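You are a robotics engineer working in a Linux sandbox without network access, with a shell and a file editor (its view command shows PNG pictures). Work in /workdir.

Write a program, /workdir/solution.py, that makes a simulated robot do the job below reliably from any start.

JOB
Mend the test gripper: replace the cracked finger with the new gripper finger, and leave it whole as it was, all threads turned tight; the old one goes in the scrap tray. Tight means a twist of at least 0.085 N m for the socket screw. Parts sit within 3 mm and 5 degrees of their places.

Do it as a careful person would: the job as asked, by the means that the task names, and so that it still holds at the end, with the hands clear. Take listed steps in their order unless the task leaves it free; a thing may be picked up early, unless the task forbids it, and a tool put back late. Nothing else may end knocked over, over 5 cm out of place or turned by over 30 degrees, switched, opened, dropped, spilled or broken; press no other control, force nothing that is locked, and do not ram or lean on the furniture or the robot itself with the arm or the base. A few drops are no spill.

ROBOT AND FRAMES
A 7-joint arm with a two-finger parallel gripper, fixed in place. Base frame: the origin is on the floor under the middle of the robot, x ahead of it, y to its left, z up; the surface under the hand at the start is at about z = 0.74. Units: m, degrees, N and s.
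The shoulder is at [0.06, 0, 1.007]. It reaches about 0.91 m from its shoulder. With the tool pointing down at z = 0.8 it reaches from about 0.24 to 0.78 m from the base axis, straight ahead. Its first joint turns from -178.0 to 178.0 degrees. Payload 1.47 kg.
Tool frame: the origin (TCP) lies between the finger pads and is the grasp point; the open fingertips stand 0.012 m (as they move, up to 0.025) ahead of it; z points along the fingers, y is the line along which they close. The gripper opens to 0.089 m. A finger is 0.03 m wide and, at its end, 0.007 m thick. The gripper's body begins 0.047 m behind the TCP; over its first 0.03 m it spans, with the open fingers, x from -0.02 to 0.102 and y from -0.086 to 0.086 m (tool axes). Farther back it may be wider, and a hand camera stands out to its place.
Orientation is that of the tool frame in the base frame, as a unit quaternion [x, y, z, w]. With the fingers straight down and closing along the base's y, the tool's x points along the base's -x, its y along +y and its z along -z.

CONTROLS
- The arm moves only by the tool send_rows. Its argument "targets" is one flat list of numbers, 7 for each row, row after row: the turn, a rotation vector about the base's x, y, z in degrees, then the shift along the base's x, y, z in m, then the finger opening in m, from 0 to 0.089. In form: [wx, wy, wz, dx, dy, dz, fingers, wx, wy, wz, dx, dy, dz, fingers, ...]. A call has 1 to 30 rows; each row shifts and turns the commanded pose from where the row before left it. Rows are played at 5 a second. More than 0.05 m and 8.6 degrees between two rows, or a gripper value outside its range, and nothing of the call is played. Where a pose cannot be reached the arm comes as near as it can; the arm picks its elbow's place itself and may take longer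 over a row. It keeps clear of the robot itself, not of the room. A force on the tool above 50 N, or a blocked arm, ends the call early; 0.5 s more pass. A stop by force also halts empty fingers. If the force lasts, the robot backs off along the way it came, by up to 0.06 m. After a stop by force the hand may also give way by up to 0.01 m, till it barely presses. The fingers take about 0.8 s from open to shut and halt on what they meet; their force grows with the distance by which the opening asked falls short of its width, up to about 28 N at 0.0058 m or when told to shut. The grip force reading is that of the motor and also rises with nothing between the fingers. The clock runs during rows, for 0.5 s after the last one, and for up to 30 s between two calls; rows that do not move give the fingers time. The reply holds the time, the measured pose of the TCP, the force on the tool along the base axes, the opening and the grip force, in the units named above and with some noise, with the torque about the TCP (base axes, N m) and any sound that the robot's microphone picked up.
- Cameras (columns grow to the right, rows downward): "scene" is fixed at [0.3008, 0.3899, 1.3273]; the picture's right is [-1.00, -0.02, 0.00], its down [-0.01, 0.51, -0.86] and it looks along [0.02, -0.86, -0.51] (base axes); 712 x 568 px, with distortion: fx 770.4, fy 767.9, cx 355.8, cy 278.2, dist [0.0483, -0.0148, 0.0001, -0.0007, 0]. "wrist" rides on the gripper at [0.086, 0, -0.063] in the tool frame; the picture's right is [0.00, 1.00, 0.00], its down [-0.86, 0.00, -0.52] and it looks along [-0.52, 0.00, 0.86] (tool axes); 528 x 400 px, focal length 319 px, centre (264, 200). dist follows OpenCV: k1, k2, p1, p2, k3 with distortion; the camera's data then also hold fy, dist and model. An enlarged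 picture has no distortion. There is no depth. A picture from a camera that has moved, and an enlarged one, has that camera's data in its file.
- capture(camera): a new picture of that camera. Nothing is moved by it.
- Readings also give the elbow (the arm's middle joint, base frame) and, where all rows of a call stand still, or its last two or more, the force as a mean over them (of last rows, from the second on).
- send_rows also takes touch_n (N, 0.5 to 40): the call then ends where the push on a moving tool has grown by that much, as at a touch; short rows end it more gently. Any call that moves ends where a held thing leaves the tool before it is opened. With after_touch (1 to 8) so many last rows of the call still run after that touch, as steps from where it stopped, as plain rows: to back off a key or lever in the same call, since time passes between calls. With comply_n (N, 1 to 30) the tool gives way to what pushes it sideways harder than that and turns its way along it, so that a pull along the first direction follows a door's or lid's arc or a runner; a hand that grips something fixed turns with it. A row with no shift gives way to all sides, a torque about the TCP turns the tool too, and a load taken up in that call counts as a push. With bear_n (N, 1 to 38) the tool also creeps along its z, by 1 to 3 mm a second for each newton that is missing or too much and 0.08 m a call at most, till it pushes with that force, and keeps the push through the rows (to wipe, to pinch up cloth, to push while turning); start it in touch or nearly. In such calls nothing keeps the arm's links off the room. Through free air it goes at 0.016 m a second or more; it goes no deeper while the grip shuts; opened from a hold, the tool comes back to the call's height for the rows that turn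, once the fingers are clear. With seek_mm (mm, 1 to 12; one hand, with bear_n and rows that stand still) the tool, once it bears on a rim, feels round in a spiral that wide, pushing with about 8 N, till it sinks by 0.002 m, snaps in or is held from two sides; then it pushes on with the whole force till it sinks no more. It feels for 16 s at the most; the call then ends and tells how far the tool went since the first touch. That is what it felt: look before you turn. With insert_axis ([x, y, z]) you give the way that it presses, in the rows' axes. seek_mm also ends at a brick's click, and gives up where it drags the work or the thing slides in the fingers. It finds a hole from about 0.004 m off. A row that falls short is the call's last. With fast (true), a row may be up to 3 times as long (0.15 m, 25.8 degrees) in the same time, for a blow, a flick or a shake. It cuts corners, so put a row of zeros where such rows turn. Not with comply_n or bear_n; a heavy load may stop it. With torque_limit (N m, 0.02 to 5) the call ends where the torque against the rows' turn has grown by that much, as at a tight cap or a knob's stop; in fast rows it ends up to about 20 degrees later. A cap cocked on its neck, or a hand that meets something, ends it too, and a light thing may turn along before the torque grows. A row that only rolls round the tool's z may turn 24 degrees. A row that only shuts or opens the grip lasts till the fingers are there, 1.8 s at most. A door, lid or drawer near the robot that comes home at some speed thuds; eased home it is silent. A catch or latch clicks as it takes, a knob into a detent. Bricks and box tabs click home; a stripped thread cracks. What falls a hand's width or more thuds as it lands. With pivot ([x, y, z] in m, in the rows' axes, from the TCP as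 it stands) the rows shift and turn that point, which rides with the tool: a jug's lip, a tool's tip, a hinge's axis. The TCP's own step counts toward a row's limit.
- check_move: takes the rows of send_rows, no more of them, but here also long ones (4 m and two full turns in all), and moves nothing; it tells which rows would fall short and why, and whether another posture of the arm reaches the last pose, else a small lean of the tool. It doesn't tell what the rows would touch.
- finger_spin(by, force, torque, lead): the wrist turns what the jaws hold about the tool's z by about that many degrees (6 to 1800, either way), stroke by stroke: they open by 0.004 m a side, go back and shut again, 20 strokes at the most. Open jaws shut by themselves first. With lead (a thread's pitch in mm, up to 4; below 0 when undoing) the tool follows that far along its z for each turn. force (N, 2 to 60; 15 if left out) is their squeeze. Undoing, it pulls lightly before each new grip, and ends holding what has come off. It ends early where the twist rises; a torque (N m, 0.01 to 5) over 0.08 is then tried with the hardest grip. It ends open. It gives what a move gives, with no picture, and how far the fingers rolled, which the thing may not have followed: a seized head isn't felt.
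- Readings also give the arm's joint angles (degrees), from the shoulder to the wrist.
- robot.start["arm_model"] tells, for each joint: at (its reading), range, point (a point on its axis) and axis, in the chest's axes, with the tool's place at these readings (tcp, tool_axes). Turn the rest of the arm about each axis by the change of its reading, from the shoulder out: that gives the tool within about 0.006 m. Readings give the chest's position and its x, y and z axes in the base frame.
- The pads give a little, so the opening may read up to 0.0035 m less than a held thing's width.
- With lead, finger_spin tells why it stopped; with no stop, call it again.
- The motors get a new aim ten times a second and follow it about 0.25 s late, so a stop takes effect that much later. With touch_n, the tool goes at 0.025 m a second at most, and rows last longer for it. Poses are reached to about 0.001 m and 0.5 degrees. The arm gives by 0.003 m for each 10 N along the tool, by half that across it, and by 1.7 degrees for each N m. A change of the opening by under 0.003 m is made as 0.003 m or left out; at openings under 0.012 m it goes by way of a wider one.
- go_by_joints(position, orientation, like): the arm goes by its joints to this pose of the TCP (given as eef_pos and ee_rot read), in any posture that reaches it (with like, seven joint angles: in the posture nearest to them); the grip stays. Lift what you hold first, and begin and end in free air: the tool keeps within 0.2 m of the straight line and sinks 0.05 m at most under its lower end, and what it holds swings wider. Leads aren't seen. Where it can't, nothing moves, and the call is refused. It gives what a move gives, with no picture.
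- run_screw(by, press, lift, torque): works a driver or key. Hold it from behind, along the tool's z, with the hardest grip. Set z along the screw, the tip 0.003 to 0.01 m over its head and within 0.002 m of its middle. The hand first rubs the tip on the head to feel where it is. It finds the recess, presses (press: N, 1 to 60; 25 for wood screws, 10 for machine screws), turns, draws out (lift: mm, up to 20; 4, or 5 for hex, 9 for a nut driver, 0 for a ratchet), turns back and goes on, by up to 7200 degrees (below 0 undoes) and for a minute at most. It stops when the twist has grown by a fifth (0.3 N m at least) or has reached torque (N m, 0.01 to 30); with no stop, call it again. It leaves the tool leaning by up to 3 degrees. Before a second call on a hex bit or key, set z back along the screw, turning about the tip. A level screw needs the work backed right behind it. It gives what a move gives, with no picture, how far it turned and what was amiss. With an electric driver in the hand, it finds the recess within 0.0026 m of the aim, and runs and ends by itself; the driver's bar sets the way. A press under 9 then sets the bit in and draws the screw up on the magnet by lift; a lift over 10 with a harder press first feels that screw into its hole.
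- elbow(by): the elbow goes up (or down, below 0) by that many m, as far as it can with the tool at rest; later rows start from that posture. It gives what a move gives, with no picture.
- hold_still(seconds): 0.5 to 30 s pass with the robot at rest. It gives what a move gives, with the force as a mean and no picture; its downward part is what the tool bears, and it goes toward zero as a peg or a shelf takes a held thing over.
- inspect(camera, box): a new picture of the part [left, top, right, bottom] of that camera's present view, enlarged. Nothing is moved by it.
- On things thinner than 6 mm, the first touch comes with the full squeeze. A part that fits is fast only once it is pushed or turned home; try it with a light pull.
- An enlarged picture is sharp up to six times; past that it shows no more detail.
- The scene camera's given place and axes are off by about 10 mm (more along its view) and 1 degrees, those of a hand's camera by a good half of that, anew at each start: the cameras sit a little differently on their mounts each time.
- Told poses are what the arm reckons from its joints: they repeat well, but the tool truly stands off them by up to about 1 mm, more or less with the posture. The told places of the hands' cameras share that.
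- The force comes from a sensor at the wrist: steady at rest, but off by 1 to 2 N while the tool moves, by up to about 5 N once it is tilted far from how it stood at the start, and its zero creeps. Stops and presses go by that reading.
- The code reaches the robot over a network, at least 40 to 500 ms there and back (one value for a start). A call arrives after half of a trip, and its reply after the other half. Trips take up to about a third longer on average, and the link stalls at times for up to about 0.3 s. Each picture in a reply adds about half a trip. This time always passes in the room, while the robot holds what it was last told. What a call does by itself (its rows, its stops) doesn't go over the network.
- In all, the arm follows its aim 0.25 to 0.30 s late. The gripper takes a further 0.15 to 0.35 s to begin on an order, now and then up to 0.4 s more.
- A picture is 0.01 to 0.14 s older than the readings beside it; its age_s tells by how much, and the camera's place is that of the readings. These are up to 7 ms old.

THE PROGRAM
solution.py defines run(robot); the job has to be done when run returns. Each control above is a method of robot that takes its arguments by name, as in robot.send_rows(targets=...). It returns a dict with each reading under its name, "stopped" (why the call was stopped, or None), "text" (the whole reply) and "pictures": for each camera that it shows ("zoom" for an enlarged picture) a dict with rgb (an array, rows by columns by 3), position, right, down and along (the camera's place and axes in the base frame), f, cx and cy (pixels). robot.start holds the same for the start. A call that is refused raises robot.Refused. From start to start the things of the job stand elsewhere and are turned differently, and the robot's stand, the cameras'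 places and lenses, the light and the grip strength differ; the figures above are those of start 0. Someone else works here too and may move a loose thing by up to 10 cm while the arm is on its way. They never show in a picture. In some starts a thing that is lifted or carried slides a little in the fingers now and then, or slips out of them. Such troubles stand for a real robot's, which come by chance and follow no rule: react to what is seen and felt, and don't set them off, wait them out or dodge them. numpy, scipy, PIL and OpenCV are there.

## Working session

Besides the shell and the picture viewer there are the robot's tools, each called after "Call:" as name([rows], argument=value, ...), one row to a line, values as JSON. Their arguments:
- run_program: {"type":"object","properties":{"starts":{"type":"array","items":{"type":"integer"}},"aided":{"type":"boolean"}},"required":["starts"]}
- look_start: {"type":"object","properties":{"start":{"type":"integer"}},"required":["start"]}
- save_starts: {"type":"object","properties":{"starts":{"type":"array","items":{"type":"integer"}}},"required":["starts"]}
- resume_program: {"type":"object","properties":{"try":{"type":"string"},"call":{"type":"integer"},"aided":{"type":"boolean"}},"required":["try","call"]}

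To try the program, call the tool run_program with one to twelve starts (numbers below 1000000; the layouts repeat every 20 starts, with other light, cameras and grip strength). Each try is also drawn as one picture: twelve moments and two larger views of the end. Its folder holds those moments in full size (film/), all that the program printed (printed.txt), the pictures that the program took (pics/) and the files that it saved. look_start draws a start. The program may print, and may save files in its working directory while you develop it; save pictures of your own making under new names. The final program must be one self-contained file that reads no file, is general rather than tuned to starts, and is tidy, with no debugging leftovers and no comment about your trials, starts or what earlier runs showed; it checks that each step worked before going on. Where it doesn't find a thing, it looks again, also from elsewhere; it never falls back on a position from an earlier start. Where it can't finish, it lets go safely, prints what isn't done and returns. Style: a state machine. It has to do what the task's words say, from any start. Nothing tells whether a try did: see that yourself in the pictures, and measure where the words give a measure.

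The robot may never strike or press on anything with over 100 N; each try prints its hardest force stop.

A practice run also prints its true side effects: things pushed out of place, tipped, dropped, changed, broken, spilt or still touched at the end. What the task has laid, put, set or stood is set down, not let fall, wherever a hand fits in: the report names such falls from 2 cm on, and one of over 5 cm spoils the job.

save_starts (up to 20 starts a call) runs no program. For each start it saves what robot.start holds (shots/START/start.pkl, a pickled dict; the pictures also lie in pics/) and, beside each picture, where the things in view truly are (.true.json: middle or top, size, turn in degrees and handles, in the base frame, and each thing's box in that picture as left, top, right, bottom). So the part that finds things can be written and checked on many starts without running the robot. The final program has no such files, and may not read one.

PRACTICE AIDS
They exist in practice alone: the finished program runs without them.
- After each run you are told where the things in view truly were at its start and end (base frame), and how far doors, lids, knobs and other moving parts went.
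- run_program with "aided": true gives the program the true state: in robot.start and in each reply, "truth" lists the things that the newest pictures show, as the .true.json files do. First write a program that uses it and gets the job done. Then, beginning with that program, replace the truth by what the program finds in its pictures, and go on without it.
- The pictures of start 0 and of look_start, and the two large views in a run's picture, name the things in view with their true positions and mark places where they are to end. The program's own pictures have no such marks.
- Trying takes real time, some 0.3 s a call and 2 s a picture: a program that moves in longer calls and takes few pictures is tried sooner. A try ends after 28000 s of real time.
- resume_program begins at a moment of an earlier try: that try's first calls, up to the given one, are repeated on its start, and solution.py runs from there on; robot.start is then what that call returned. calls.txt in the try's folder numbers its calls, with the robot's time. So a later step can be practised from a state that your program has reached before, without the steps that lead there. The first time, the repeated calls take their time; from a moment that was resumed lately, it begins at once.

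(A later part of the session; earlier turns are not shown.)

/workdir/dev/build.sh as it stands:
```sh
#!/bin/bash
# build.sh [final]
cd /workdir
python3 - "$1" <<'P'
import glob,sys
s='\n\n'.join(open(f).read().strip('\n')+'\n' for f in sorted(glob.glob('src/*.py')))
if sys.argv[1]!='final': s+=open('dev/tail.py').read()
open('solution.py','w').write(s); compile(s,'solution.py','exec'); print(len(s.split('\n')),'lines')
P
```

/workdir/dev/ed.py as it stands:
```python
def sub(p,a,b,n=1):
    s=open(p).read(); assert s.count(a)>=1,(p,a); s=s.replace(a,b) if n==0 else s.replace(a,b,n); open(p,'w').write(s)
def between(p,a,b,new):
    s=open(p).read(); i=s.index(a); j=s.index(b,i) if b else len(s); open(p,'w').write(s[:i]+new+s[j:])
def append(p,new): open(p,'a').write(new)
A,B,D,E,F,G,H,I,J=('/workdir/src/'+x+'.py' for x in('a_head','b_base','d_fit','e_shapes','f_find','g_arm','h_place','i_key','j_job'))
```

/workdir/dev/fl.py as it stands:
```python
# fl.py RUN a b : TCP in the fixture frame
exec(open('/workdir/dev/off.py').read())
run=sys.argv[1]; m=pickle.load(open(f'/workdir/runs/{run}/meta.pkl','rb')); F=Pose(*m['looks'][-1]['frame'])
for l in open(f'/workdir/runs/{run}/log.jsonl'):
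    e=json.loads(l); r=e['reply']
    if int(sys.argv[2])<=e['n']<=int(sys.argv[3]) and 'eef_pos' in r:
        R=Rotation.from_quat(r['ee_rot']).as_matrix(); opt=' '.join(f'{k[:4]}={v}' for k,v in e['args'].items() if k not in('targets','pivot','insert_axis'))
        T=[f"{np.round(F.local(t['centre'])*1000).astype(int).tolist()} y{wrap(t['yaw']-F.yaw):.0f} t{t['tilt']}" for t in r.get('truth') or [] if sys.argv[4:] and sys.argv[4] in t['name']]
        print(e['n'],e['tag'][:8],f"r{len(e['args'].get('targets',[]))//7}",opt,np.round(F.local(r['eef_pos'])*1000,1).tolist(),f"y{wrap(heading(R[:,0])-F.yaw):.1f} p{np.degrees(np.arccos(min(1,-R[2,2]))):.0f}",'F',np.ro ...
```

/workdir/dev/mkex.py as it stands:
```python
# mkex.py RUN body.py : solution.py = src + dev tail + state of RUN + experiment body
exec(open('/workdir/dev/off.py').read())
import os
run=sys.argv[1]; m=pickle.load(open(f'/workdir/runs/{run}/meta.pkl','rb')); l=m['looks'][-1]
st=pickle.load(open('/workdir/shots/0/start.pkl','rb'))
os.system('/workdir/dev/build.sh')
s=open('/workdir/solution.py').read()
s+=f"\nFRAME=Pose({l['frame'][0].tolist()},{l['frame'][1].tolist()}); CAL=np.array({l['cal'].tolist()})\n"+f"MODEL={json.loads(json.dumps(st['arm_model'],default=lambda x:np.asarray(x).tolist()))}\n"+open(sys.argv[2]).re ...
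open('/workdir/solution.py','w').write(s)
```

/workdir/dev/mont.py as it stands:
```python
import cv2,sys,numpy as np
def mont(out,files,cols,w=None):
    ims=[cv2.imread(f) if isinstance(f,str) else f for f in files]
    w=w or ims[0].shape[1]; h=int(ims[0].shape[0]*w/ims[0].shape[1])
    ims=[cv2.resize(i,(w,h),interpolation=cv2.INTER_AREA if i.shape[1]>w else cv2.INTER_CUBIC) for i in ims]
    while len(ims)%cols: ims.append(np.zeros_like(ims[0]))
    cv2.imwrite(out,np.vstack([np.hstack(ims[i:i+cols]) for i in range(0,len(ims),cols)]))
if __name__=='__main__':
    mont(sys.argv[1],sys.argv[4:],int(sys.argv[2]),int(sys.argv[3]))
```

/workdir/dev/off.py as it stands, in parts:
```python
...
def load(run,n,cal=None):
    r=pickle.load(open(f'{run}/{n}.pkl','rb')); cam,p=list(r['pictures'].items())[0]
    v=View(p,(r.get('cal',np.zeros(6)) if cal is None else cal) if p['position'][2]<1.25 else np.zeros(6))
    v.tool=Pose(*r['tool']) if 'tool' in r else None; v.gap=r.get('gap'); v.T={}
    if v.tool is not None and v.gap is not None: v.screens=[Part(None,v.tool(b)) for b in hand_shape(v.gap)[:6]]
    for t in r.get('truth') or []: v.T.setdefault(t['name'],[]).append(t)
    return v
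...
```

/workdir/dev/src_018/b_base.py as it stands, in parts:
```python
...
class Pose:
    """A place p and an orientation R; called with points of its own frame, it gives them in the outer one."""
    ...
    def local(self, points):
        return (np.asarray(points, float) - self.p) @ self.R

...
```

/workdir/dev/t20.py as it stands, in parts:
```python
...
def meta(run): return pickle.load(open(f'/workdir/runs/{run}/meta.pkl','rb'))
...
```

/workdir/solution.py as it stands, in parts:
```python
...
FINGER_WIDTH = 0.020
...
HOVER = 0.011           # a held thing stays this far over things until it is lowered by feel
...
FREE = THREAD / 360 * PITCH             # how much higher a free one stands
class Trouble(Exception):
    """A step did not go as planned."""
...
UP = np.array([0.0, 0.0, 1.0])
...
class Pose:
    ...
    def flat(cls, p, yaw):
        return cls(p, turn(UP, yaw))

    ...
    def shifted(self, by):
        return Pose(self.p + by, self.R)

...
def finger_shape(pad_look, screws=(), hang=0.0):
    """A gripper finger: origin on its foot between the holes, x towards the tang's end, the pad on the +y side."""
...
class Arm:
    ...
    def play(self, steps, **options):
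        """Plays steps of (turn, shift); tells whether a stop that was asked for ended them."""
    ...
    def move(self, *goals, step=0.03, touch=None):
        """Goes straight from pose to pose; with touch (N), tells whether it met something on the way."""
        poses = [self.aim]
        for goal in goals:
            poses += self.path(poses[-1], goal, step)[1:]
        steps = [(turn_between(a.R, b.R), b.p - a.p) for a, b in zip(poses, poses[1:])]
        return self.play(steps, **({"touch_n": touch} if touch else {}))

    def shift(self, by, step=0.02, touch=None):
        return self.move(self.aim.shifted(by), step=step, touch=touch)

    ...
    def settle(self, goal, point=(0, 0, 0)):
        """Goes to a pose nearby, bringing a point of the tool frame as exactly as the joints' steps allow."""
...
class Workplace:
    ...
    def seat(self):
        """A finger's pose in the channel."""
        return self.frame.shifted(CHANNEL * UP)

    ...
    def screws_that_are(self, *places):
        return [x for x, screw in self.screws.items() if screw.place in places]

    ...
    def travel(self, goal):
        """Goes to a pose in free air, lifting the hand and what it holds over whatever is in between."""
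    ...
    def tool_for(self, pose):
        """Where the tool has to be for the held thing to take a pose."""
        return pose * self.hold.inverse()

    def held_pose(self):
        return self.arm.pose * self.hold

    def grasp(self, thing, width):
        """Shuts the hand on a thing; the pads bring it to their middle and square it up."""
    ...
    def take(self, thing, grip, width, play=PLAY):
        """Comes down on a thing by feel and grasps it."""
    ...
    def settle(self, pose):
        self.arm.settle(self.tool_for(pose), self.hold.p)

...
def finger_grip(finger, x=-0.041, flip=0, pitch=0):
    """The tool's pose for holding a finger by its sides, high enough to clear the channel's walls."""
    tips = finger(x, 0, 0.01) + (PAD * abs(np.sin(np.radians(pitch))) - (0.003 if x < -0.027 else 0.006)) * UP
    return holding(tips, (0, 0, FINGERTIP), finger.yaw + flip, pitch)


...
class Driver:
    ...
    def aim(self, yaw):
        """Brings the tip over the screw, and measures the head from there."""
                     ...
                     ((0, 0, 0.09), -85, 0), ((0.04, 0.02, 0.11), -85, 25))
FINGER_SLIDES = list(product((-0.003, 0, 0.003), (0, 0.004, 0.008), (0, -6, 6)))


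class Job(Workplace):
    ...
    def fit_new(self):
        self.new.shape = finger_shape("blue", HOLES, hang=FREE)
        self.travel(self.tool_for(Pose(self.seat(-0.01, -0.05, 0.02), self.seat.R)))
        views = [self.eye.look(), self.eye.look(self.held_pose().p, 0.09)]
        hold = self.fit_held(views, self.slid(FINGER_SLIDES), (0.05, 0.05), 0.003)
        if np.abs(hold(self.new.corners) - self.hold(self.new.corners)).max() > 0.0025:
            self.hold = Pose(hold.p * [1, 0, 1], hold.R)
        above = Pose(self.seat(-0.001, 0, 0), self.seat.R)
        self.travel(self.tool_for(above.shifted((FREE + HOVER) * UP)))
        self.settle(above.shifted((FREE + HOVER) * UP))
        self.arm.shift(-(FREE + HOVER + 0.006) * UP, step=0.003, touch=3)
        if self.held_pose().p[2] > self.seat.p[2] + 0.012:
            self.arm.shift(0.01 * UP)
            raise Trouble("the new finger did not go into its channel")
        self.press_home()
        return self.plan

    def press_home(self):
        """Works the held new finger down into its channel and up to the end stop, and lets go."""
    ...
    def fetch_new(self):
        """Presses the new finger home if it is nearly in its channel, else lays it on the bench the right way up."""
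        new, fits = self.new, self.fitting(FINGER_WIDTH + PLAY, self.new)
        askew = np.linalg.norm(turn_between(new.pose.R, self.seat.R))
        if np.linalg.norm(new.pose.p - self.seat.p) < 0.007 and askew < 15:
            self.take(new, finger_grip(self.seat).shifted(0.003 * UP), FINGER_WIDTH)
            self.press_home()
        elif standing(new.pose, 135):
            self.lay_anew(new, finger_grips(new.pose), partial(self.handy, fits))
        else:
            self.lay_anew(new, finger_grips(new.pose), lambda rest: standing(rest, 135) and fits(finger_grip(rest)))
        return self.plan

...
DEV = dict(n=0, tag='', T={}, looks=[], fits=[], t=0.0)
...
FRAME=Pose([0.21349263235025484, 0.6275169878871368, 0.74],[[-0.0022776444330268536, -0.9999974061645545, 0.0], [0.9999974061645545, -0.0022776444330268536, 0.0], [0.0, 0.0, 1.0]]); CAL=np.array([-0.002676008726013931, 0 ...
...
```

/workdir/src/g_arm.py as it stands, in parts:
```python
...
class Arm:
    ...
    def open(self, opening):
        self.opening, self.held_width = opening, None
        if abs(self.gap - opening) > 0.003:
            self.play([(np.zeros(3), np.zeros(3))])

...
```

```bash
cd /workdir; dev/build.sh; head -5 runs/026_start81/printed.txt | cut -c1-330; python3 dev/fl.py 025_start81 1 1 >/dev/null; python3 - <<'E'
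exec(open('/workdir/dev/off.py').read())
m=pickle.load(open('/workdir/runs/025_start81/meta.pkl','rb')); F=Pose(*m['looks'][-1]['frame'])
for l in open('/workdir/runs/026_start81/log.jsonl'):
    e=json.loads(l); r=e['reply']
    if 'eef_pos' in r and (e['args'].get('touch_n') and len(e['args']['targets'])>35 or 0.025<r['finger_gap']<0.03 and len(e['args'].get('targets',[]))==7 and e['args']['targets'][3]==0):
        print(e['n'],'touch' if e['args'].get('touch_n') else 'open ',np.round(F.local(r['eef_pos'])*1000,1).tolist(),[(t['name'][:3],np.round(F.local(t['centre'])*1000,1).tolist(),t['tilt'],round(t['yaw'])) for t in r['truth'] if t['name'] in('gripper finger','socket screw')])
E
```

```text
2158 lines
(-1, 0, 0) z62.4 u-42.0 t1 F[0, 1, -1] T0.01 | A z61.9 u-41.9 t2 F[-3, 1, 4] T0.0 | Y z61.5 u-41.8 t2 F[-4, 1, 5] T-0.07 | U z61.5 u-42.0 t2 F[-3, 1, 5] T0.0 | A z61.5 u-41.9 t2 F[-4, 1, 5] T-0.02 | Y z61.5 u-41.7 t2 F[-2, 0, 4] T-0.07 | open z58.4 u-41.7 t2 F[0, 1, 0] T-0.01
(-1, -0.5, 0.3) z75.8 u-41.6 t13 F[1, 1, -1] T0.02 | A z61.4 u-43.7 t0 F[-2, 2, 5] T-0.13 | Y z61.6 u-42.7 t0 F[-3, 2, 6] T-0.11 | U z61.6 u-42.7 t0 F[-3, 2, 6] T-0.09 | A z61.6 u-42.7 t0 F[-2, 2, 6] T-0.09 | Y z61.6 u-42.1 t0 F[-1, 2, 4] T-0.16 | open z59.6 u-42.4 t0 F[0, 1, 0] T0.0
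(-1, 0, 1) z63.8 u-42.1 t2 F[0, 0, -1] T-0.08 | A z61.0 u-42.0 t0 F[-3, 1, 5] T-0.32 | Y z60.8 u-41.5 t0 F[-2, 1, 4] T-0.39 | open z58.6 u-41.7 t0 F[0, 1, 0] T0.0
(-1, 0, -1) z72.8 u-41.9 t11 F[1, 0, -2] T0.0 | A z61.5 u-42.8 t0 F[0, 0, 4] T-0.03 | Y z61.5 u-42.8 t0 F[0, 0, 4] T-0.02 | U z61.5 u-42.9 t0 F[-1, 1, 5] T-0.02 | A z61.5 u-42.8 t0 F[-1, 0, 4] T-0.02 | Y z61.5 u-42.8 t0 F[-1, 1, 5] T-0.02 | open z61.3 u-42.2 t0 F[0, 0, 0] T0.0
(0.7, 0, 0) z70.0 u-40.4 t6 F[-1, 0, -2] T-0.03 | A z61.8 u-41.0 t0 F[-3, -1, 4] T-0.12 | Y z61.7 u-40.8 t0 F[-2, -1, 4] T-0.2 | U z61.7 u-40.8 t0 F[-2, -1, 4] T-0.12 | A z61.7 u-40.8 t0 F[-2, -1, 4] T-0.11 | Y z61.7 u-40.6 t0 F[-3, -1, 5] T-0.18 | open z61.5 u-40.7 t0 F[0, 0, 0] T0.0
3 touch [-42.0, -0.1, 62.4] [('gri', [-37.5, 1.6, 40.0], 1, 0), ('soc', [11.5, -0.5, 38.0], 0, 83), ('soc', [-14.5, -0.5, 38.0], 0, 42)]
10 open  [-41.7, -0.3, 58.4] [('gri', [-37.5, 1.6, 39.0], 2, 0), ('soc', [11.5, -0.5, 38.0], 0, 83), ('soc', [-14.5, -0.5, 38.0], 0, 42)]
19 touch [-41.6, -0.7, 75.8] [('gri', [-37.5, 1.6, 55.0], 13, 1), ('soc', [10.5, -0.5, 40.0], 6, 88), ('soc', [-15.5, -1.5, 45.0], 13, 42)]
26 open  [-42.4, -0.4, 59.6] [('gri', [-38.5, 1.6, 38.0], 0, 1), ('soc', [11.5, -0.5, 38.0], 0, 86), ('soc', [-14.5, -0.5, 38.0], 0, 39)]
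37 touch [-42.1, -1.1, 63.8] [('gri', [-39.5, 0.6, 41.0], 2, 1), ('soc', [11.5, -0.5, 38.0], 0, 88), ('soc', [-14.5, -0.5, 38.0], 0, 40)]
41 open  [-41.7, -0.4, 58.6] [('gri', [-38.5, 1.6, 38.0], 0, 1), ('soc', [11.5, -0.5, 38.0], 0, 88), ('soc', [-14.5, -0.5, 38.0], 0, 40)]
52 touch [-41.9, 0.6, 72.8] [('gri', [-38.5, 2.6, 51.0], 11, 0), ('soc', [10.5, -0.5, 39.0], 6, 49), ('soc', [-15.5, -0.5, 42.0], 11, 40)]
59 open  [-42.2, 0.3, 61.3] [('gri', [-38.5, 2.6, 38.0], 0, 0), ('soc', [11.5, -0.5, 38.0], 0, 48), ('soc', [-14.5, -0.5, 38.0], 0, 36)]
67 touch [-40.4, 0.4, 70.0] [('gri', [-37.5, 2.6, 47.0], 6, 1), ('soc', [11.5, -0.5, 38.0], 0, 16), ('soc', [-14.5, -0.5, 40.0], 6, 43)]
74 open  [-40.7, 0.2, 61.5] [('gri', [-38.5, 1.6, 38.0], 0, 0), ('soc', [11.5, -0.5, 38.0], 0, 23), ('soc', [-14.5, -0.5, 38.0], 0, 41)]
87 touch [-40.6, -0.2, 60.9] [('gri', [-37.5, 1.6, 39.0], 2, 0), ('soc', [11.5, -0.5, 38.0], 0, 28), ('soc', [-14.5, -0.5, 38.0], 0, 41)]
94 open  [-40.7, -0.1, 60.6] [('gri', [-37.5, 1.6, 39.0], 2, 0), ('soc', [11.5, -0.5, 38.0], 0, 28), ('soc', [-14.5, -0.5, 38.0], 0, 41)]
105 touch [-45.4, -0.6, 68.8] [('gri', [-40.5, 1.6, 46.0], 6, 1), ('soc', [10.5, -0.5, 40.0], 6, 14), ('soc', [-17.5, -0.5, 40.0], 6, 8)]
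108 open  [-45.1, -1.3, 61.6] [('gri', [-40.5, 1.6, 38.0], 0, 1), ('soc', [10.5, -0.5, 39.0], 6, 14), ('soc', [-15.5, -0.5, 39.0], 6, 22)]
119 touch [-40.9, 0.1, 61.0] [('gri', [-39.5, 1.6, 38.0], 0, 0), ('soc', [11.5, -0.5, 38.0], 0, 15), ('soc', [-14.5, -0.5, 38.0], 0, 15)]
123 open  [-40.4, 0.4, 60.9] [('gri', [-39.5, 2.6, 38.0], 0, 0), ('soc', [11.5, -0.5, 38.0], 0, 15), ('soc', [-14.5, -0.5, 38.0], 0, 15)]
135 touch [-42.3, -0.3, 67.1] [('gri', [-39.5, 1.6, 44.0], 4, 1), ('soc', [11.5, -0.5, 38.0], 0, 24), ('soc', [-14.5, -0.5, 38.0], 0, 24)]
142 open  [-41.5, -1.1, 58.7] [('gri', [-38.5, 1.6, 38.0], 0, 0), ('soc', [11.5, -0.5, 38.0], 0, 23), ('soc', [-14.5, -0.5, 38.0], 0, 24)]
149 touch [-41.2, -0.9, 62.6] [('gri', [-39.5, 0.6, 40.0], 0, 2), ('soc', [11.5, -0.5, 38.0], 0, 22), ('soc', [-14.5, -0.5, 38.0], 0, 25)]
156 open  [-41.2, -0.6, 60.0] [('gri', [-38.5, 1.6, 38.0], 0, 1), ('soc', [11.5, -0.5, 38.0], 0, 22), ('soc', [-14.5, -0.5, 38.0], 0, 25)]
165 touch [-40.6, 1.3, 73.8] [('gri', [-36.5, 2.6, 52.0], 12, -1), ('soc', [11.5, -0.5, 38.0], 0, 25), ('soc', [-13.5, -0.5, 42.0], 12, 23)]
172 open  [-41.8, 0.4, 61.7] [('gri', [-38.5, 2.6, 38.0], 0, -1), ('soc', [11.5, -0.5, 38.0], 0, 25), ('soc', [-14.5, -0.5, 38.0], 0, 16)]
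183 touch [-42.0, 0.4, 74.3] [('gri', [-38.5, 2.6, 53.0], 11, 1), ('soc', [10.5, -0.5, 40.0], 6, 14), ('soc', [-15.5, -0.5, 44.0], 11, 16)]
186 open  [-41.8, -0.1, 57.9] [('gri', [-38.5, 1.6, 38.0], 0, 1), ('soc', [11.5, -0.5, 38.0], 0, 15), ('soc', [-14.5, -0.5, 38.0], 0, 15)]
199 touch [-41.5, 0.2, 60.6] [('gri', [-38.5, 1.6, 38.0], 0, 0), ('soc', [11.5, -0.5, 38.0], 0, 15), ('soc', [-14.5, -0.5, 38.0], 0, 16)]
202 open  [-41.5, -0.1, 58.1] [('gri', [-38.5, 1.6, 38.0], 0, 0), ('soc', [11.5, -0.5, 38.0], 0, 15), ('soc', [-14.5, -0.5, 38.0], 0, 16)]
213 touch [-41.0, -2.4, 71.8] [('gri', [-37.5, -0.4, 49.0], 8, 3), ('soc', [11.5, -0.5, 38.0], 0, 17), ('soc', [-14.5, -1.5, 41.0], 8, -34)]
220 open  [-41.9, -1.3, 59.4] [('gri', [-38.5, 1.6, 38.0], 0, 1), ('soc', [11.5, -0.5, 38.0], 0, 17), ('soc', [-14.5, -0.5, 38.0], 0, -34)]
232 touch [-41.2, 1.2, 63.2] [('gri', [-38.5, 2.6, 41.0], 2, -1), ('soc', [11.5, -0.5, 38.0], 0, 14), ('soc', [-14.5, -0.5, 38.0], 0, -36)]
235 open  [-40.8, 0.7, 60.8] [('gri', [-38.5, 2.6, 38.0], 0, -1), ('soc', [11.5, -0.5, 38.0], 0, 14), ('soc', [-14.5, -0.5, 38.0], 0, -36)]
244 touch [-42.6, -1.1, 71.5] [('gri', [-39.5, 0.6, 49.0], 9, 1), ('soc', [10.5, -0.5, 38.0], 6, 51), ('soc', [-15.5, -0.5, 41.0], 9, -33)]
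251 open  [-43.2, -0.6, 61.6] [('gri', [-39.5, 1.6, 38.0], 0, 1), ('soc', [11.5, -0.5, 38.0], 0, 51), ('soc', [-14.5, -0.5, 38.0], 0, -35)]
```

```bash
cd /workdir; export OMP_NUM_THREADS=1; python3 - <<'E'
exec(open('/workdir/dev/ed.py').read())
between(J,'''    def press_home(self):''','''        self.new.shape = finger_shape("blue", self.screws_that_are("new finger"))''','''    def press_home(self):
        """Works the held new finger down into its channel, clear of the end stop, slides it up to that and lets go."""
        def press(force, steps):
            rows = [(np.zeros(3), self.seat.R[:, :2] @ step * 0.0006) for step in steps for _ in range(2)]
            self.arm.play(rows, bear_n=force, insert_axis=[0, 0, -1])

        press(5, [(0, 1), (0, -1), (0, -1), (-1, 0), (0, 1), (0, 1), (0, -1)])
        press(10, [(-1, 0), (0, 0), (0, 0), (0, 0)])
        self.arm.shift(0.002 * UP)
        self.arm.shift(0.005 * self.seat.R[:, 0], step=0.001, touch=5)
''')
between('/workdir/dev/ex_fit.py',"        for du, dv, dy in","    except Exception","""        for du, dv, dy in [(-1, 0, 0), (1.5, 0, 0), (0.5, 0, 0), (1, 0.5, 0), (2.2, 0, 0), (-2.5, 0, 0), (-1, 1, 0), (-1, -1, 1), (-2, 1, -1), (0, -1, -1), (-3, -0.5, 0.5), (1, 0, 0), (-1, 0, 0), (-1, 0, 1.5)]:
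            above = Pose.flat(seat(du / 1000, dv / 1000, 0), seat.yaw + dy)
            j.travel(j.tool_for(above.shifted((FREE + HOVER) * UP))); j.settle(above.shifted((FREE + HOVER) * UP))
            arm.shift(-(FREE + HOVER + 0.006) * UP, step=0.003, touch=3)
            o = [st()]
            for k in range(3):
                n = DEV['n']; j.press_home()
                T = DEV['T']; t = T['gripper finger'][0]
                o.append(f"u{FRAME.local(t['centre'])[0] * 1000:.1f} z{t['centre'][2]} t{t['tilt']} s{[s['tilt'] for s in T['socket screw']]}")
                j.new.pose = seat; arm.open(0.035)
                arm.settle(finger_grip(seat).shifted(0.02 * UP)); arm.move(finger_grip(seat).shifted(0.002 * UP), step=0.004, touch=4); j.grasp(j.new, FINGER_WIDTH)
                if t['tilt'] == 0 and not any(s['tilt'] for s in T['socket screw']): break
            print((du, dv, dy), ' | '.join(o))
            arm.shift(0.016 * UP, step=0.005)
""")
E
python3 dev/mkex.py 025_start81 dev/ex_fit.py; python3 -c "compile(open('solution.py').read(),'s','exec')"
```

```text
2162 lines
```

Call:
resume_program(try="025_start81", call=269, aided=true)

```text
start 81: the program ran to its end; ended at 949 s after 265 calls; force stops 0; side effects: gr finger is still touched; picture: runs/027_start81/film.png
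truly, at the start (base frame, m): gripper finger middle [0.332, 0.534, 0.75], turned -96.0 degrees; socket screw middle [0.214, 0.639, 0.773], turned 0.0 degrees; socket screw middle [0.214, 0.613, 0.773], turned 0.0 degrees; cracked finger middle [0.212, 0.589, 0.778], turned 0.0 degrees; scrap top [0.01, 0.605, 0.744], turned 0.0 degrees; motor driver middle [-0.185, 0.49, 0.753], turned 0.0 degrees; plug-in relay middle [-0.155, 0.57, 0.758], turned 0.0 degrees; motor driver middle [-0.255, 0.49, 0.755], turned 0.0 degrees; plug-in relay middle [-0.155, 0.638, 0.758], turned 0.0 degrees; processor card middle [-0.148, 0.723, 0.776], turned 0.0 degrees; scrap tray middle [0.01, 0.605, 0.754], turned 0.0 degrees; card stand middle [-0.148, 0.725, 0.748], turned 0.0 degrees
truly, at the end (base frame, m): gripper finger middle [0.212, 0.587, 0.793], turned 1.0 degrees; socket screw middle [0.214, 0.638, 0.788], turned 122.0 degrees; socket screw middle [0.214, 0.612, 0.788], turned -13.0 degrees; cracked finger middle [0.009, 0.605, 0.754], turned 1.0 degrees; scrap top [0.01, 0.605, 0.744], turned 0.0 degrees; tool block middle [0.334, 0.668, 0.756], turned -7.0 degrees; hex key middle [0.36, 0.665, 0.797], turned 173.0 degrees; scrap tray middle [0.01, 0.605, 0.754], turned 0.0 degrees; leaflet middle [0.268, 0.922, 0.873], turned 12.0 degrees; plug-in relay middle [-0.155, 0.57, 0.758], turned 0.0 degrees; plug-in relay middle [-0.155, 0.638, 0.758], turned 0.0 degrees; processor card middle [-0.148, 0.723, 0.776], turned 0.0 degrees; card stand middle [-0.148, 0.725, 0.748], turned 0.0 degrees; motor driver middle [-0.185, 0.49, 0.753], turned 0.0 degrees
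(-1, 0, 0) z63.8 u-42.0 t1 F[-1, 1, -1] T-0.01 | u-37.5 z0.779 t2 s[0, 0] | u-37.5 z0.779 t2 s[0, 0] | u-37.5 z0.779 t2 s[0, 0]
(1.5, 0, 0) z76.0 u-39.3 t13 F[-1, -1, -1] T-0.07 | u-38.5 z0.778 t0 s[0, 0]
(0.5, 0, 0) z65.7 u-41.2 t1 F[-1, 0, 0] T0.0 | u-38.5 z0.778 t0 s[0, 0]
(1, 0.5, 0) z73.2 u-39.8 t8 F[-1, -1, -1] T-0.07 | u-38.5 z0.778 t0 s[0, 0]
(2.2, 0, 0) z65.3 u-40.1 t1 F[-3, 0, 0] T-0.05 | u-38.5 z0.778 t0 s[0, 0]
(-2.5, 0, 0) z68.8 u-43.1 t4 F[2, 0, -2] T-0.02 | u-39.5 z0.778 t0 s[0, 0]
(-1, 1, 0) z70.3 u-42.2 t7 F[3, -1, -2] T-0.09 | u-39.5 z0.778 t0 s[0, 0]
(-1, -1, 1) z67.1 u-41.0 t1 F[2, 1, -2] T0.03 | u-39.5 z0.778 t0 s[0, 0]
(-2, 1, -1) z69.2 u-41.9 t4 F[2, -1, -2] T-0.05 | u-39.5 z0.778 t0 s[0, 0]
(0, -1, -1) z63.8 u-40.8 t0 F[0, 1, 0] T0.04 | u-38.5 z0.778 t0 s[0, 0]
(-3, -0.5, 0.5) z64.4 u-42.8 t2 F[1, 0, -2] T-0.07 | u-39.5 z0.778 t0 s[0, 0]
(1, 0, 0) z65.2 u-41.0 t1 F[-1, 0, -1] T-0.03 | u-38.5 z0.778 t0 s[0, 0]
(-1, 0, 0) z63.1 u-43.6 t0 F[1, 0, 0] T0.0 | u-39.5 z0.778 t0 s[0, 0]
(-1, 0, 1.5) z77.3 u-41.6 t11 F[2, 0, -2] T-0.02 | u-39.5 z0.778 t0 s[0, 0]
```

```bash
cd /workdir; dev/build.sh; cat > dev/exl.py <<'E'
exec(open('/workdir/dev/off.py').read())
m=pickle.load(open('/workdir/runs/025_start81/meta.pkl','rb')); F=Pose(*m['looks'][-1]['frame'])
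for l in open(f'/workdir/runs/{sys.argv[1]}/log.jsonl'):
    e=json.loads(l); r=e['reply']
    if 'eef_pos' in r and int(sys.argv[2])<=e['n']<=int(sys.argv[3]):
        a=e['args']; rows=np.reshape(a.get('targets',[0]*7),(-1,7))
        print(e['n'],len(rows),np.round(rows[:,3:6].sum(0)@F.R*1000,1).tolist(),{k[:4]:v for k,v in a.items() if k in('bear_n','touch_n')},np.round(F.local(r['eef_pos'])*1000,1).tolist(),'F',np.round(r['ft_force']@F.R,1).tolist(),'T',np.round(r['wrist_torque']@F.R,2).tolist(),f"g{r['finger_gap']*1000:.0f}",[(np.round(F.local(t['centre'])*1000,1).tolist(),t['tilt']) for t in r['truth'] if t['name'] in('gripper finger',)])
E
python3 dev/exl.py 027_start81 3 9; python3 dev/exl.py 027_start81 13 19;  python3 dev/exl.py 027_start81 36 58 | grep -A5 "touc': 3"
```

```text
2162 lines
3 8 [0.0, 0.0, -22.0] {'touc': 3} [-42.0, 0.1, 63.8] F [-0.7, 0.5, -0.7] T [-0.09, -0.04, -0.01] g20 [([-37.5, 1.6, 41.0], 1)]
4 14 [-1.2, 0.0, 0.0] {'bear': 5} [-42.0, -0.3, 61.7] F [-2.3, 0.2, 4.2] T [-0.06, -0.04, -0.02] g20 [([-37.5, 1.6, 39.0], 2)]
5 8 [-1.2, 0.0, 0.0] {'bear': 10} [-42.1, -0.4, 61.6] F [-3.2, 0.5, 9.0] T [-0.01, -0.04, -0.02] g20 [([-37.5, 1.6, 39.0], 2)]
6 1 [0.0, 0.0, 2.0] {} [-42.1, -0.4, 61.6] F [-0.9, 0.2, 6.2] T [-0.13, -0.06, 0.02] g20 [([-37.5, 1.6, 39.0], 2)]
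7 5 [5.0, -0.0, 0.0] {'touc': 5} [-42.1, -0.3, 61.6] F [-0.8, 0.5, 0.7] T [-0.07, 0.03, -0.01] g20 [([-37.5, 1.6, 39.0], 2)]
8 1 [0.0, 0.0, 0.0] {} [-42.1, -0.4, 61.7] F [-0.2, 0.5, 0.1] T [-0.07, -0.02, 0.0] g27 [([-37.5, 1.6, 39.0], 2)]
9 3 [-0.3, -0.3, 50.0] {} [-42.7, -0.9, 112.1] F [-0.2, 0.5, 0.0] T [-0.07, -0.02, 0.0] g27 [([-37.5, 1.6, 39.0], 2)]
13 5 [-0.1, 0.0, -17.6] {'touc': 4} [-41.2, -0.3, 62.0] F [-0.3, 0.5, 0.4] T [-0.07, -0.04, 0.01] g35 [([-37.5, 1.6, 39.0], 2)]
14 1 [0.0, 0.0, 0.0] {} [-41.3, -0.4, 62.3] F [-0.4, 0.5, 0.4] T [-0.1, -0.06, -0.01] g20 [([-37.5, 1.6, 39.0], 2)]
15 14 [-1.2, 0.0, 0.0] {'bear': 5} [-41.3, -0.5, 62.2] F [-0.1, 0.7, 3.9] T [-0.1, -0.03, -0.01] g20 [([-37.5, 1.6, 39.0], 2)]
16 8 [-1.2, 0.0, 0.0] {'bear': 10} [-41.4, -0.4, 62.1] F [-0.9, 1.2, 8.8] T [-0.08, -0.1, 0.01] g20 [([-37.5, 1.6, 39.0], 2)]
17 1 [0.0, 0.0, 2.0] {} [-41.4, -0.4, 62.1] F [1.3, 0.4, 5.5] T [-0.08, -0.1, -0.01] g20 [([-37.5, 1.6, 39.0], 2)]
18 5 [5.0, -0.0, 0.0] {'touc': 5} [-41.5, -0.3, 62.1] F [-0.9, 0.6, 0.5] T [-0.06, 0.01, 0.0] g20 [([-38.5, 1.6, 39.0], 2)]
19 1 [0.0, 0.0, 0.0] {} [-41.5, -0.3, 62.1] F [-0.4, 0.6, 0.0] T [-0.08, -0.05, 0.0] g27 [([-37.5, 1.6, 39.0], 2)]
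42 8 [0.0, 0.0, -22.0] {'touc': 3} [-39.3, -0.0, 76.0] F [-0.5, -0.6, -1.3] T [-0.15, 0.0, -0.07] g20 [([-35.5, 1.6, 53.0], 13)]
43 14 [-1.2, 0.0, 0.0] {'bear': 5} [-40.7, -0.0, 68.8] F [-2.6, -0.2, 2.7] T [-0.15, -0.11, -0.1] g20 [([-36.5, 1.6, 46.0], 7)]
44 8 [-1.2, 0.0, 0.0] {'bear': 10} [-41.9, -0.2, 61.7] F [-8.1, 0.0, 9.9] T [-0.0, -0.04, -0.07] g20 [([-38.5, 1.6, 38.0], 0)]
45 1 [0.0, 0.0, 2.0] {} [-42.0, -0.0, 61.7] F [-5.1, -0.7, 5.1] T [-0.05, -0.04, -0.05] g20 [([-38.5, 1.6, 38.0], 0)]
46 5 [5.0, -0.0, 0.0] {'touc': 5} [-42.0, -0.0, 61.7] F [-2.4, -0.3, 2.9] T [-0.07, -0.03, -0.07] g20 [([-38.5, 1.6, 38.0], 0)]
47 1 [0.0, 0.0, 0.0] {} [-42.0, 0.1, 61.6] F [-0.3, 0.6, 0.3] T [-0.09, -0.04, -0.01] g26 [([-38.5, 1.6, 38.0], 0)]
```

```bash
cd /workdir; export OMP_NUM_THREADS=1; python3 - <<'E'
exec(open('/workdir/dev/ed.py').read())
between(J,'''        above = Pose(self.seat(-0.001, 0, 0), self.seat.R)''','''        self.new.shape = finger_shape("blue", self.screws_that_are("new finger"))''','''        above = Pose(self.seat(-SHORT, 0, FREE + HOVER), self.seat.R)
        self.travel(self.tool_for(above))
        self.settle(above)
        self.press_home()
        return self.plan

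    def press_home(self):
        """Lowers the held new finger short of the end stop, works it into its channel, slides it home and lets go."""
        def press(force, sways):
            rows = [(np.zeros(3), self.seat.R[:, 1] * 0.0006 * sway) for sway in sways]
            self.arm.play(rows, bear_n=force, insert_axis=[0, 0, -1])

        self.arm.shift(-(FREE + HOVER + 0.006) * UP, step=0.003, touch=3)
        press(5, np.repeat([1, -1, -1, 1, 1, -1], 3))
        press(10, [0] * 6)
        press(1, [0] * 8)
        if self.held_pose().p[2] > self.seat.p[2] + 0.012:
            self.arm.shift(0.01 * UP)
            raise Trouble("the new finger did not go into its channel")
        self.arm.shift(0.008 * self.seat.R[:, 0], step=0.001, touch=4)
''')
sub(J,'''            self.take(new, finger_grip(self.seat).shifted(0.003 * UP), FINGER_WIDTH)
            self.press_home()
''','''            self.take(new, finger_grip(self.seat).shifted(0.003 * UP), FINGER_WIDTH)
            lifted = self.arm.aim.shifted(0.004 * UP)
            self.arm.move(lifted, lifted.shifted(-(SHORT + 0.001) * self.seat.R[:, 0]))
            self.press_home()
''')
sub(J,'''FINGER_SLIDES = list(product((-0.003, 0, 0.003), (0, 0.004, 0.008), (0, -6, 6)))
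''','''FINGER_SLIDES = list(product((-0.003, 0, 0.003), (0, 0.004, 0.008), (0, -6, 6)))
SHORT = 0.0025      # the new finger is set down this far from the channel's end stop
''')
between('/workdir/dev/ex_fit.py',"        for du, dv, dy in","    except Exception","""        for du, dv, dy in [(-1, 0, 0), (-2.5, 0, 0), (-4, 0, 0), (-5, 0.5, 0), (-2.5, 1, 0), (-2.5, -1, 0), (-2.5, -1, 1), (-4, 1, -1), (-2.5, 1.5, 1), (-3, -1.5, -1), (1.5, 0, 0), (-4, 0, 0), (-2.5, 0, 1.5), (-2.5, 0, 0)]:
            above = Pose.flat(seat(du / 1000, dv / 1000, 0), seat.yaw + dy)
            j.travel(j.tool_for(above.shifted((FREE + HOVER) * UP))); j.settle(above.shifted((FREE + HOVER) * UP))
            o = []
            for k in range(3):
                n = DEV['n']; j.press_home()
                T = DEV['T']; t = T['gripper finger'][0]
                o.append(f"n{n} u{FRAME.local(t['centre'])[0] * 1000:.1f} z{t['centre'][2]} t{t['tilt']} s{[s['tilt'] for s in T['socket screw']]}")
                j.new.pose = seat; arm.open(0.035)
                arm.settle(finger_grip(seat).shifted(0.02 * UP)); arm.move(finger_grip(seat).shifted(0.002 * UP), step=0.004, touch=4); j.grasp(j.new, FINGER_WIDTH)
                if t['tilt'] == 0 and not any(s['tilt'] for s in T['socket screw']): break
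                lifted = arm.aim.shifted(0.004 * UP)
                arm.move(lifted, lifted.shifted(-(SHORT + 0.001) * seat.R[:, 0]))
            print((du, dv, dy), ' | '.join(o))
            arm.shift(0.016 * UP, step=0.005)
""")
E
python3 dev/mkex.py 025_start81 dev/ex_fit.py; python3 -c "compile(open('solution.py').read(),'s','exec')"
```

```text
2165 lines
```

Call:
resume_program(try="025_start81", call=269, aided=true)

```text
start 81: the program ran to its end; ended at 976 s after 264 calls; force stops 0; side effects: gr finger is still touched; picture: runs/028_start81/film.png
truly, at the start (base frame, m): gripper finger middle [0.332, 0.534, 0.75], turned -96.0 degrees; socket screw middle [0.214, 0.639, 0.773], turned 0.0 degrees; socket screw middle [0.214, 0.613, 0.773], turned 0.0 degrees; cracked finger middle [0.212, 0.589, 0.778], turned 0.0 degrees; scrap top [0.01, 0.605, 0.744], turned 0.0 degrees; motor driver middle [-0.185, 0.49, 0.753], turned 0.0 degrees; plug-in relay middle [-0.155, 0.57, 0.758], turned 0.0 degrees; motor driver middle [-0.255, 0.49, 0.755], turned 0.0 degrees; plug-in relay middle [-0.155, 0.638, 0.758], turned 0.0 degrees; processor card middle [-0.148, 0.723, 0.776], turned 0.0 degrees; scrap tray middle [0.01, 0.605, 0.754], turned 0.0 degrees; card stand middle [-0.148, 0.725, 0.748], turned 0.0 degrees
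truly, at the end (base frame, m): gripper finger middle [0.212, 0.588, 0.784], turned 1.0 degrees; socket screw middle [0.214, 0.639, 0.778], turned 50.0 degrees; socket screw middle [0.214, 0.613, 0.778], turned 59.0 degrees; cracked finger middle [0.009, 0.605, 0.754], turned 1.0 degrees; scrap top [0.01, 0.605, 0.744], turned 0.0 degrees; tool block middle [0.334, 0.668, 0.756], turned -7.0 degrees; hex key middle [0.36, 0.665, 0.797], turned 173.0 degrees; scrap tray middle [0.01, 0.605, 0.754], turned 0.0 degrees; leaflet middle [0.268, 0.922, 0.873], turned 12.0 degrees; plug-in relay middle [-0.155, 0.57, 0.758], turned 0.0 degrees; plug-in relay middle [-0.155, 0.638, 0.758], turned 0.0 degrees; processor card middle [-0.148, 0.723, 0.776], turned 0.0 degrees; card stand middle [-0.148, 0.725, 0.748], turned 0.0 degrees; motor driver middle [-0.185, 0.49, 0.753], turned 0.0 degrees
(-1, 0, 0) n2 u-37.5 z0.779 t2 s[0, 0] | n18 u-38.5 z0.778 t0 s[0, 0]
(-2.5, 0, 0) n34 u-39.5 z0.778 t0 s[0, 0]
(-4, 0, 0) n48 u-38.5 z0.778 t0 s[0, 0]
(-5, 0.5, 0) n62 u-38.5 z0.778 t0 s[0, 0]
(-2.5, 1, 0) n80 u-38.5 z0.778 t0 s[0, 0]
(-2.5, -1, 0) n98 u-38.5 z0.778 t0 s[0, 0]
(-2.5, -1, 1) n116 u-39.5 z0.778 t0 s[0, 0]
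(-4, 1, -1) n133 u-38.5 z0.778 t0 s[0, 0]
(-2.5, 1.5, 1) n149 u-39.5 z0.778 t0 s[0, 0]
(-3, -1.5, -1) n169 u-39.5 z0.778 t0 s[0, 0]
(1.5, 0, 0) n188 u-38.5 z0.778 t0 s[0, 0]
(-4, 0, 0) n204 u-38.5 z0.778 t0 s[0, 0]
(-2.5, 0, 1.5) n221 u-39.5 z0.778 t0 s[5, 0] | n235 u-38.5 z0.778 t0 s[0, 0]
(-2.5, 0, 0) n250 u-38.5 z0.778 t0 s[0, 0]
```

```bash
cd /workdir; dev/build.sh; python3 dev/exl.py 028_start81 222 227; python3 dev/exl.py 028_start81 1 264 | grep -B1 "^[0-9]* [89] \[8.0" | grep -v "^--" | sed 's/T \[[^]]*\]//' | cut -c1-130
```

```text
2165 lines
222 8 [0.0, 0.0, -22.0] {'touc': 3} [-44.2, -1.4, 73.6] F [-0.4, 0.0, -0.9] T [-0.1, -0.06, -0.03] g20 [([-40.5, 0.6, 49.0], 10)]
223 18 [-0.0, -0.0, 0.0] {'bear': 5} [-43.6, -0.8, 64.4] F [-0.4, -0.1, 3.5] T [-0.13, -0.23, -0.34] g20 [([-39.5, 1.6, 40.0], 2)]
224 6 [0.0, 0.0, 0.0] {'bear': 10} [-43.8, -0.5, 61.4] F [-5.0, 0.1, 10.0] T [-0.09, -0.09, -0.35] g20 [([-39.5, 1.6, 38.0], 0)]
225 8 [0.0, 0.0, 0.0] {'bear': 1} [-43.7, -0.5, 61.6] F [-0.6, 0.3, 0.2] T [-0.09, -0.09, -0.36] g20 [([-39.5, 1.6, 38.0], 0)]
226 8 [8.0, -0.0, 0.0] {'touc': 4} [-43.7, -0.7, 61.6] F [-0.5, 0.5, 0.3] T [-0.08, -0.09, -0.32] g20 [([-39.5, 1.6, 38.0], 0)]
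227 1 [0.0, 0.0, 0.0] {} [-43.7, -0.6, 60.7] F [-0.4, 0.3, -0.1] T [-0.05, -0.06, 0.0] g26 [([-39.5, 1.6, 38.0], 0)]
6 8 [0.0, 0.0, 0.0] {'bear': 1} [-41.9, -0.3, 62.0] F [-1.2, 0.3, -0.6]  g20 [([-37.5, 1.6, 39.0], 2)]
7 8 [8.0, -0.0, 0.0] {'touc': 4} [-41.9, -0.2, 62.0] F [-1.1, 0.1, -0.1]  g20 [([-37.5, 1.6, 39.0], 2)]
22 8 [0.0, 0.0, 0.0] {'bear': 1} [-43.8, -0.4, 60.6] F [2.7, 0.5, 1.1]  g20 [([-39.5, 1.6, 38.0], 0)]
23 8 [8.0, -0.0, 0.0] {'touc': 4} [-42.3, -0.7, 60.6] F [-0.2, 0.5, 1.1]  g20 [([-38.5, 1.6, 38.0], 0)]
38 8 [0.0, 0.0, 0.0] {'bear': 1} [-46.1, -0.4, 63.6] F [2.7, 0.1, 1.3]  g20 [([-40.5, 1.6, 38.0], 0)]
39 8 [8.0, -0.0, 0.0] {'touc': 4} [-45.0, -0.6, 63.4] F [3.6, -0.3, 1.5]  g20 [([-39.5, 1.6, 38.0], 0)]
52 8 [0.0, 0.0, 0.0] {'bear': 1} [-42.8, -0.4, 62.2] F [3.0, -1.1, -0.2]  g20 [([-40.5, 1.6, 38.0], 0)]
53 8 [8.0, -0.0, 0.0] {'touc': 4} [-40.8, -0.2, 62.5] F [-0.4, -0.1, 0.6]  g20 [([-38.5, 1.6, 38.0], 0)]
66 8 [0.0, 0.0, 0.0] {'bear': 1} [-46.0, -0.4, 61.7] F [0.9, -2.0, 0.0]  g20 [([-43.5, 1.6, 38.0], 0)]
67 8 [8.0, -0.0, 0.0] {'touc': 4} [-41.2, -0.2, 61.8] F [-0.2, -1.4, 0.1]  g20 [([-38.5, 1.6, 38.0], 0)]
84 8 [0.0, 0.0, 0.0] {'bear': 1} [-43.4, 0.1, 62.3] F [1.9, -1.9, 0.5]  g20 [([-39.5, 1.6, 38.0], 0)]
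85 8 [8.0, -0.0, 0.0] {'touc': 4} [-42.1, 0.2, 62.1] F [-0.2, -0.5, 0.9]  g20 [([-38.5, 1.6, 38.0], 0)]
102 8 [0.0, 0.0, 0.0] {'bear': 1} [-43.7, -0.5, 62.8] F [-1.4, 2.6, -1.0]  g20 [([-39.5, 1.6, 38.0], 0)]
103 8 [8.0, -0.0, 0.0] {'touc': 4} [-42.7, -0.4, 62.8] F [-1.0, 1.9, -0.3]  g20 [([-38.5, 1.6, 38.0], 0)]
120 8 [0.0, 0.0, 0.0] {'bear': 1} [-43.7, -0.4, 62.2] F [1.1, 2.5, 0.0]  g20 [([-39.5, 1.6, 38.0], 0)]
121 8 [8.0, -0.0, 0.0] {'touc': 4} [-43.6, -0.4, 62.2] F [1.4, 1.2, -1.5]  g20 [([-39.5, 1.6, 38.0], 0)]
137 8 [0.0, 0.0, 0.0] {'bear': 1} [-45.0, 0.7, 62.6] F [0.4, -2.3, -0.1]  g20 [([-43.5, 2.6, 38.0], 0)]
138 8 [8.0, -0.0, 0.0] {'touc': 4} [-40.3, 0.6, 62.5] F [-0.4, -0.9, 0.7]  g20 [([-38.5, 2.6, 38.0], 0)]
153 8 [0.0, 0.0, 0.0] {'bear': 1} [-43.6, -0.3, 62.9] F [2.0, -2.1, -0.5]  g20 [([-39.5, 1.6, 38.0], 0)]
154 8 [8.0, -0.0, 0.0] {'touc': 4} [-43.6, -0.1, 62.9] F [1.0, -1.9, 0.2]  g20 [([-39.5, 1.6, 38.0], 0)]
173 8 [0.0, 0.0, 0.0] {'bear': 1} [-43.4, -0.2, 65.7] F [2.6, 1.4, 0.8]  g20 [([-39.5, 1.6, 38.0], 0)]
174 8 [8.0, -0.0, 0.0] {'touc': 4} [-43.3, -0.3, 65.7] F [0.3, 1.1, 1.0]  g20 [([-39.5, 1.6, 38.0], 0)]
192 8 [0.0, 0.0, 0.0] {'bear': 1} [-40.4, 0.1, 63.2] F [-4.2, 0.3, -0.6]  g20 [([-38.5, 1.6, 38.0], 0)]
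193 8 [8.0, -0.0, 0.0] {'touc': 4} [-40.6, 0.2, 63.1] F [-1.6, 0.1, -0.7]  g20 [([-38.5, 1.6, 38.0], 0)]
208 8 [0.0, 0.0, 0.0] {'bear': 1} [-45.5, 0.2, 62.5] F [-0.8, -1.2, -0.3]  g20 [([-42.5, 1.6, 38.0], 0)]
209 8 [8.0, -0.0, 0.0] {'touc': 4} [-41.2, -0.1, 62.4] F [-1.1, -0.3, -0.4]  g20 [([-38.5, 1.6, 38.0], 0)]
225 8 [0.0, 0.0, 0.0] {'bear': 1} [-43.7, -0.5, 61.6] F [-0.6, 0.3, 0.2]  g20 [([-39.5, 1.6, 38.0], 0)]
226 8 [8.0, -0.0, 0.0] {'touc': 4} [-43.7, -0.7, 61.6] F [-0.5, 0.5, 0.3]  g20 [([-39.5, 1.6, 38.0], 0)]
239 8 [0.0, 0.0, 0.0] {'bear': 1} [-41.1, -0.2, 62.0] F [-0.9, 0.3, 0.8]  g20 [([-39.5, 1.6, 38.0], 0)]
240 8 [8.0, -0.0, 0.0] {'touc': 4} [-39.5, 0.1, 61.9] F [-1.3, 0.5, -0.2]  g20 [([-38.5, 1.6, 38.0], 0)]
254 8 [0.0, 0.0, 0.0] {'bear': 1} [-43.7, -0.6, 62.3] F [-0.1, 0.3, 0.2]  g20 [([-39.5, 1.6, 38.0], 0)]
255 8 [8.0, -0.0, 0.0] {'touc': 4} [-42.8, -0.5, 62.4] F [-1.0, 0.6, -0.1]  g20 [([-38.5, 1.6, 38.0], 0)]
```

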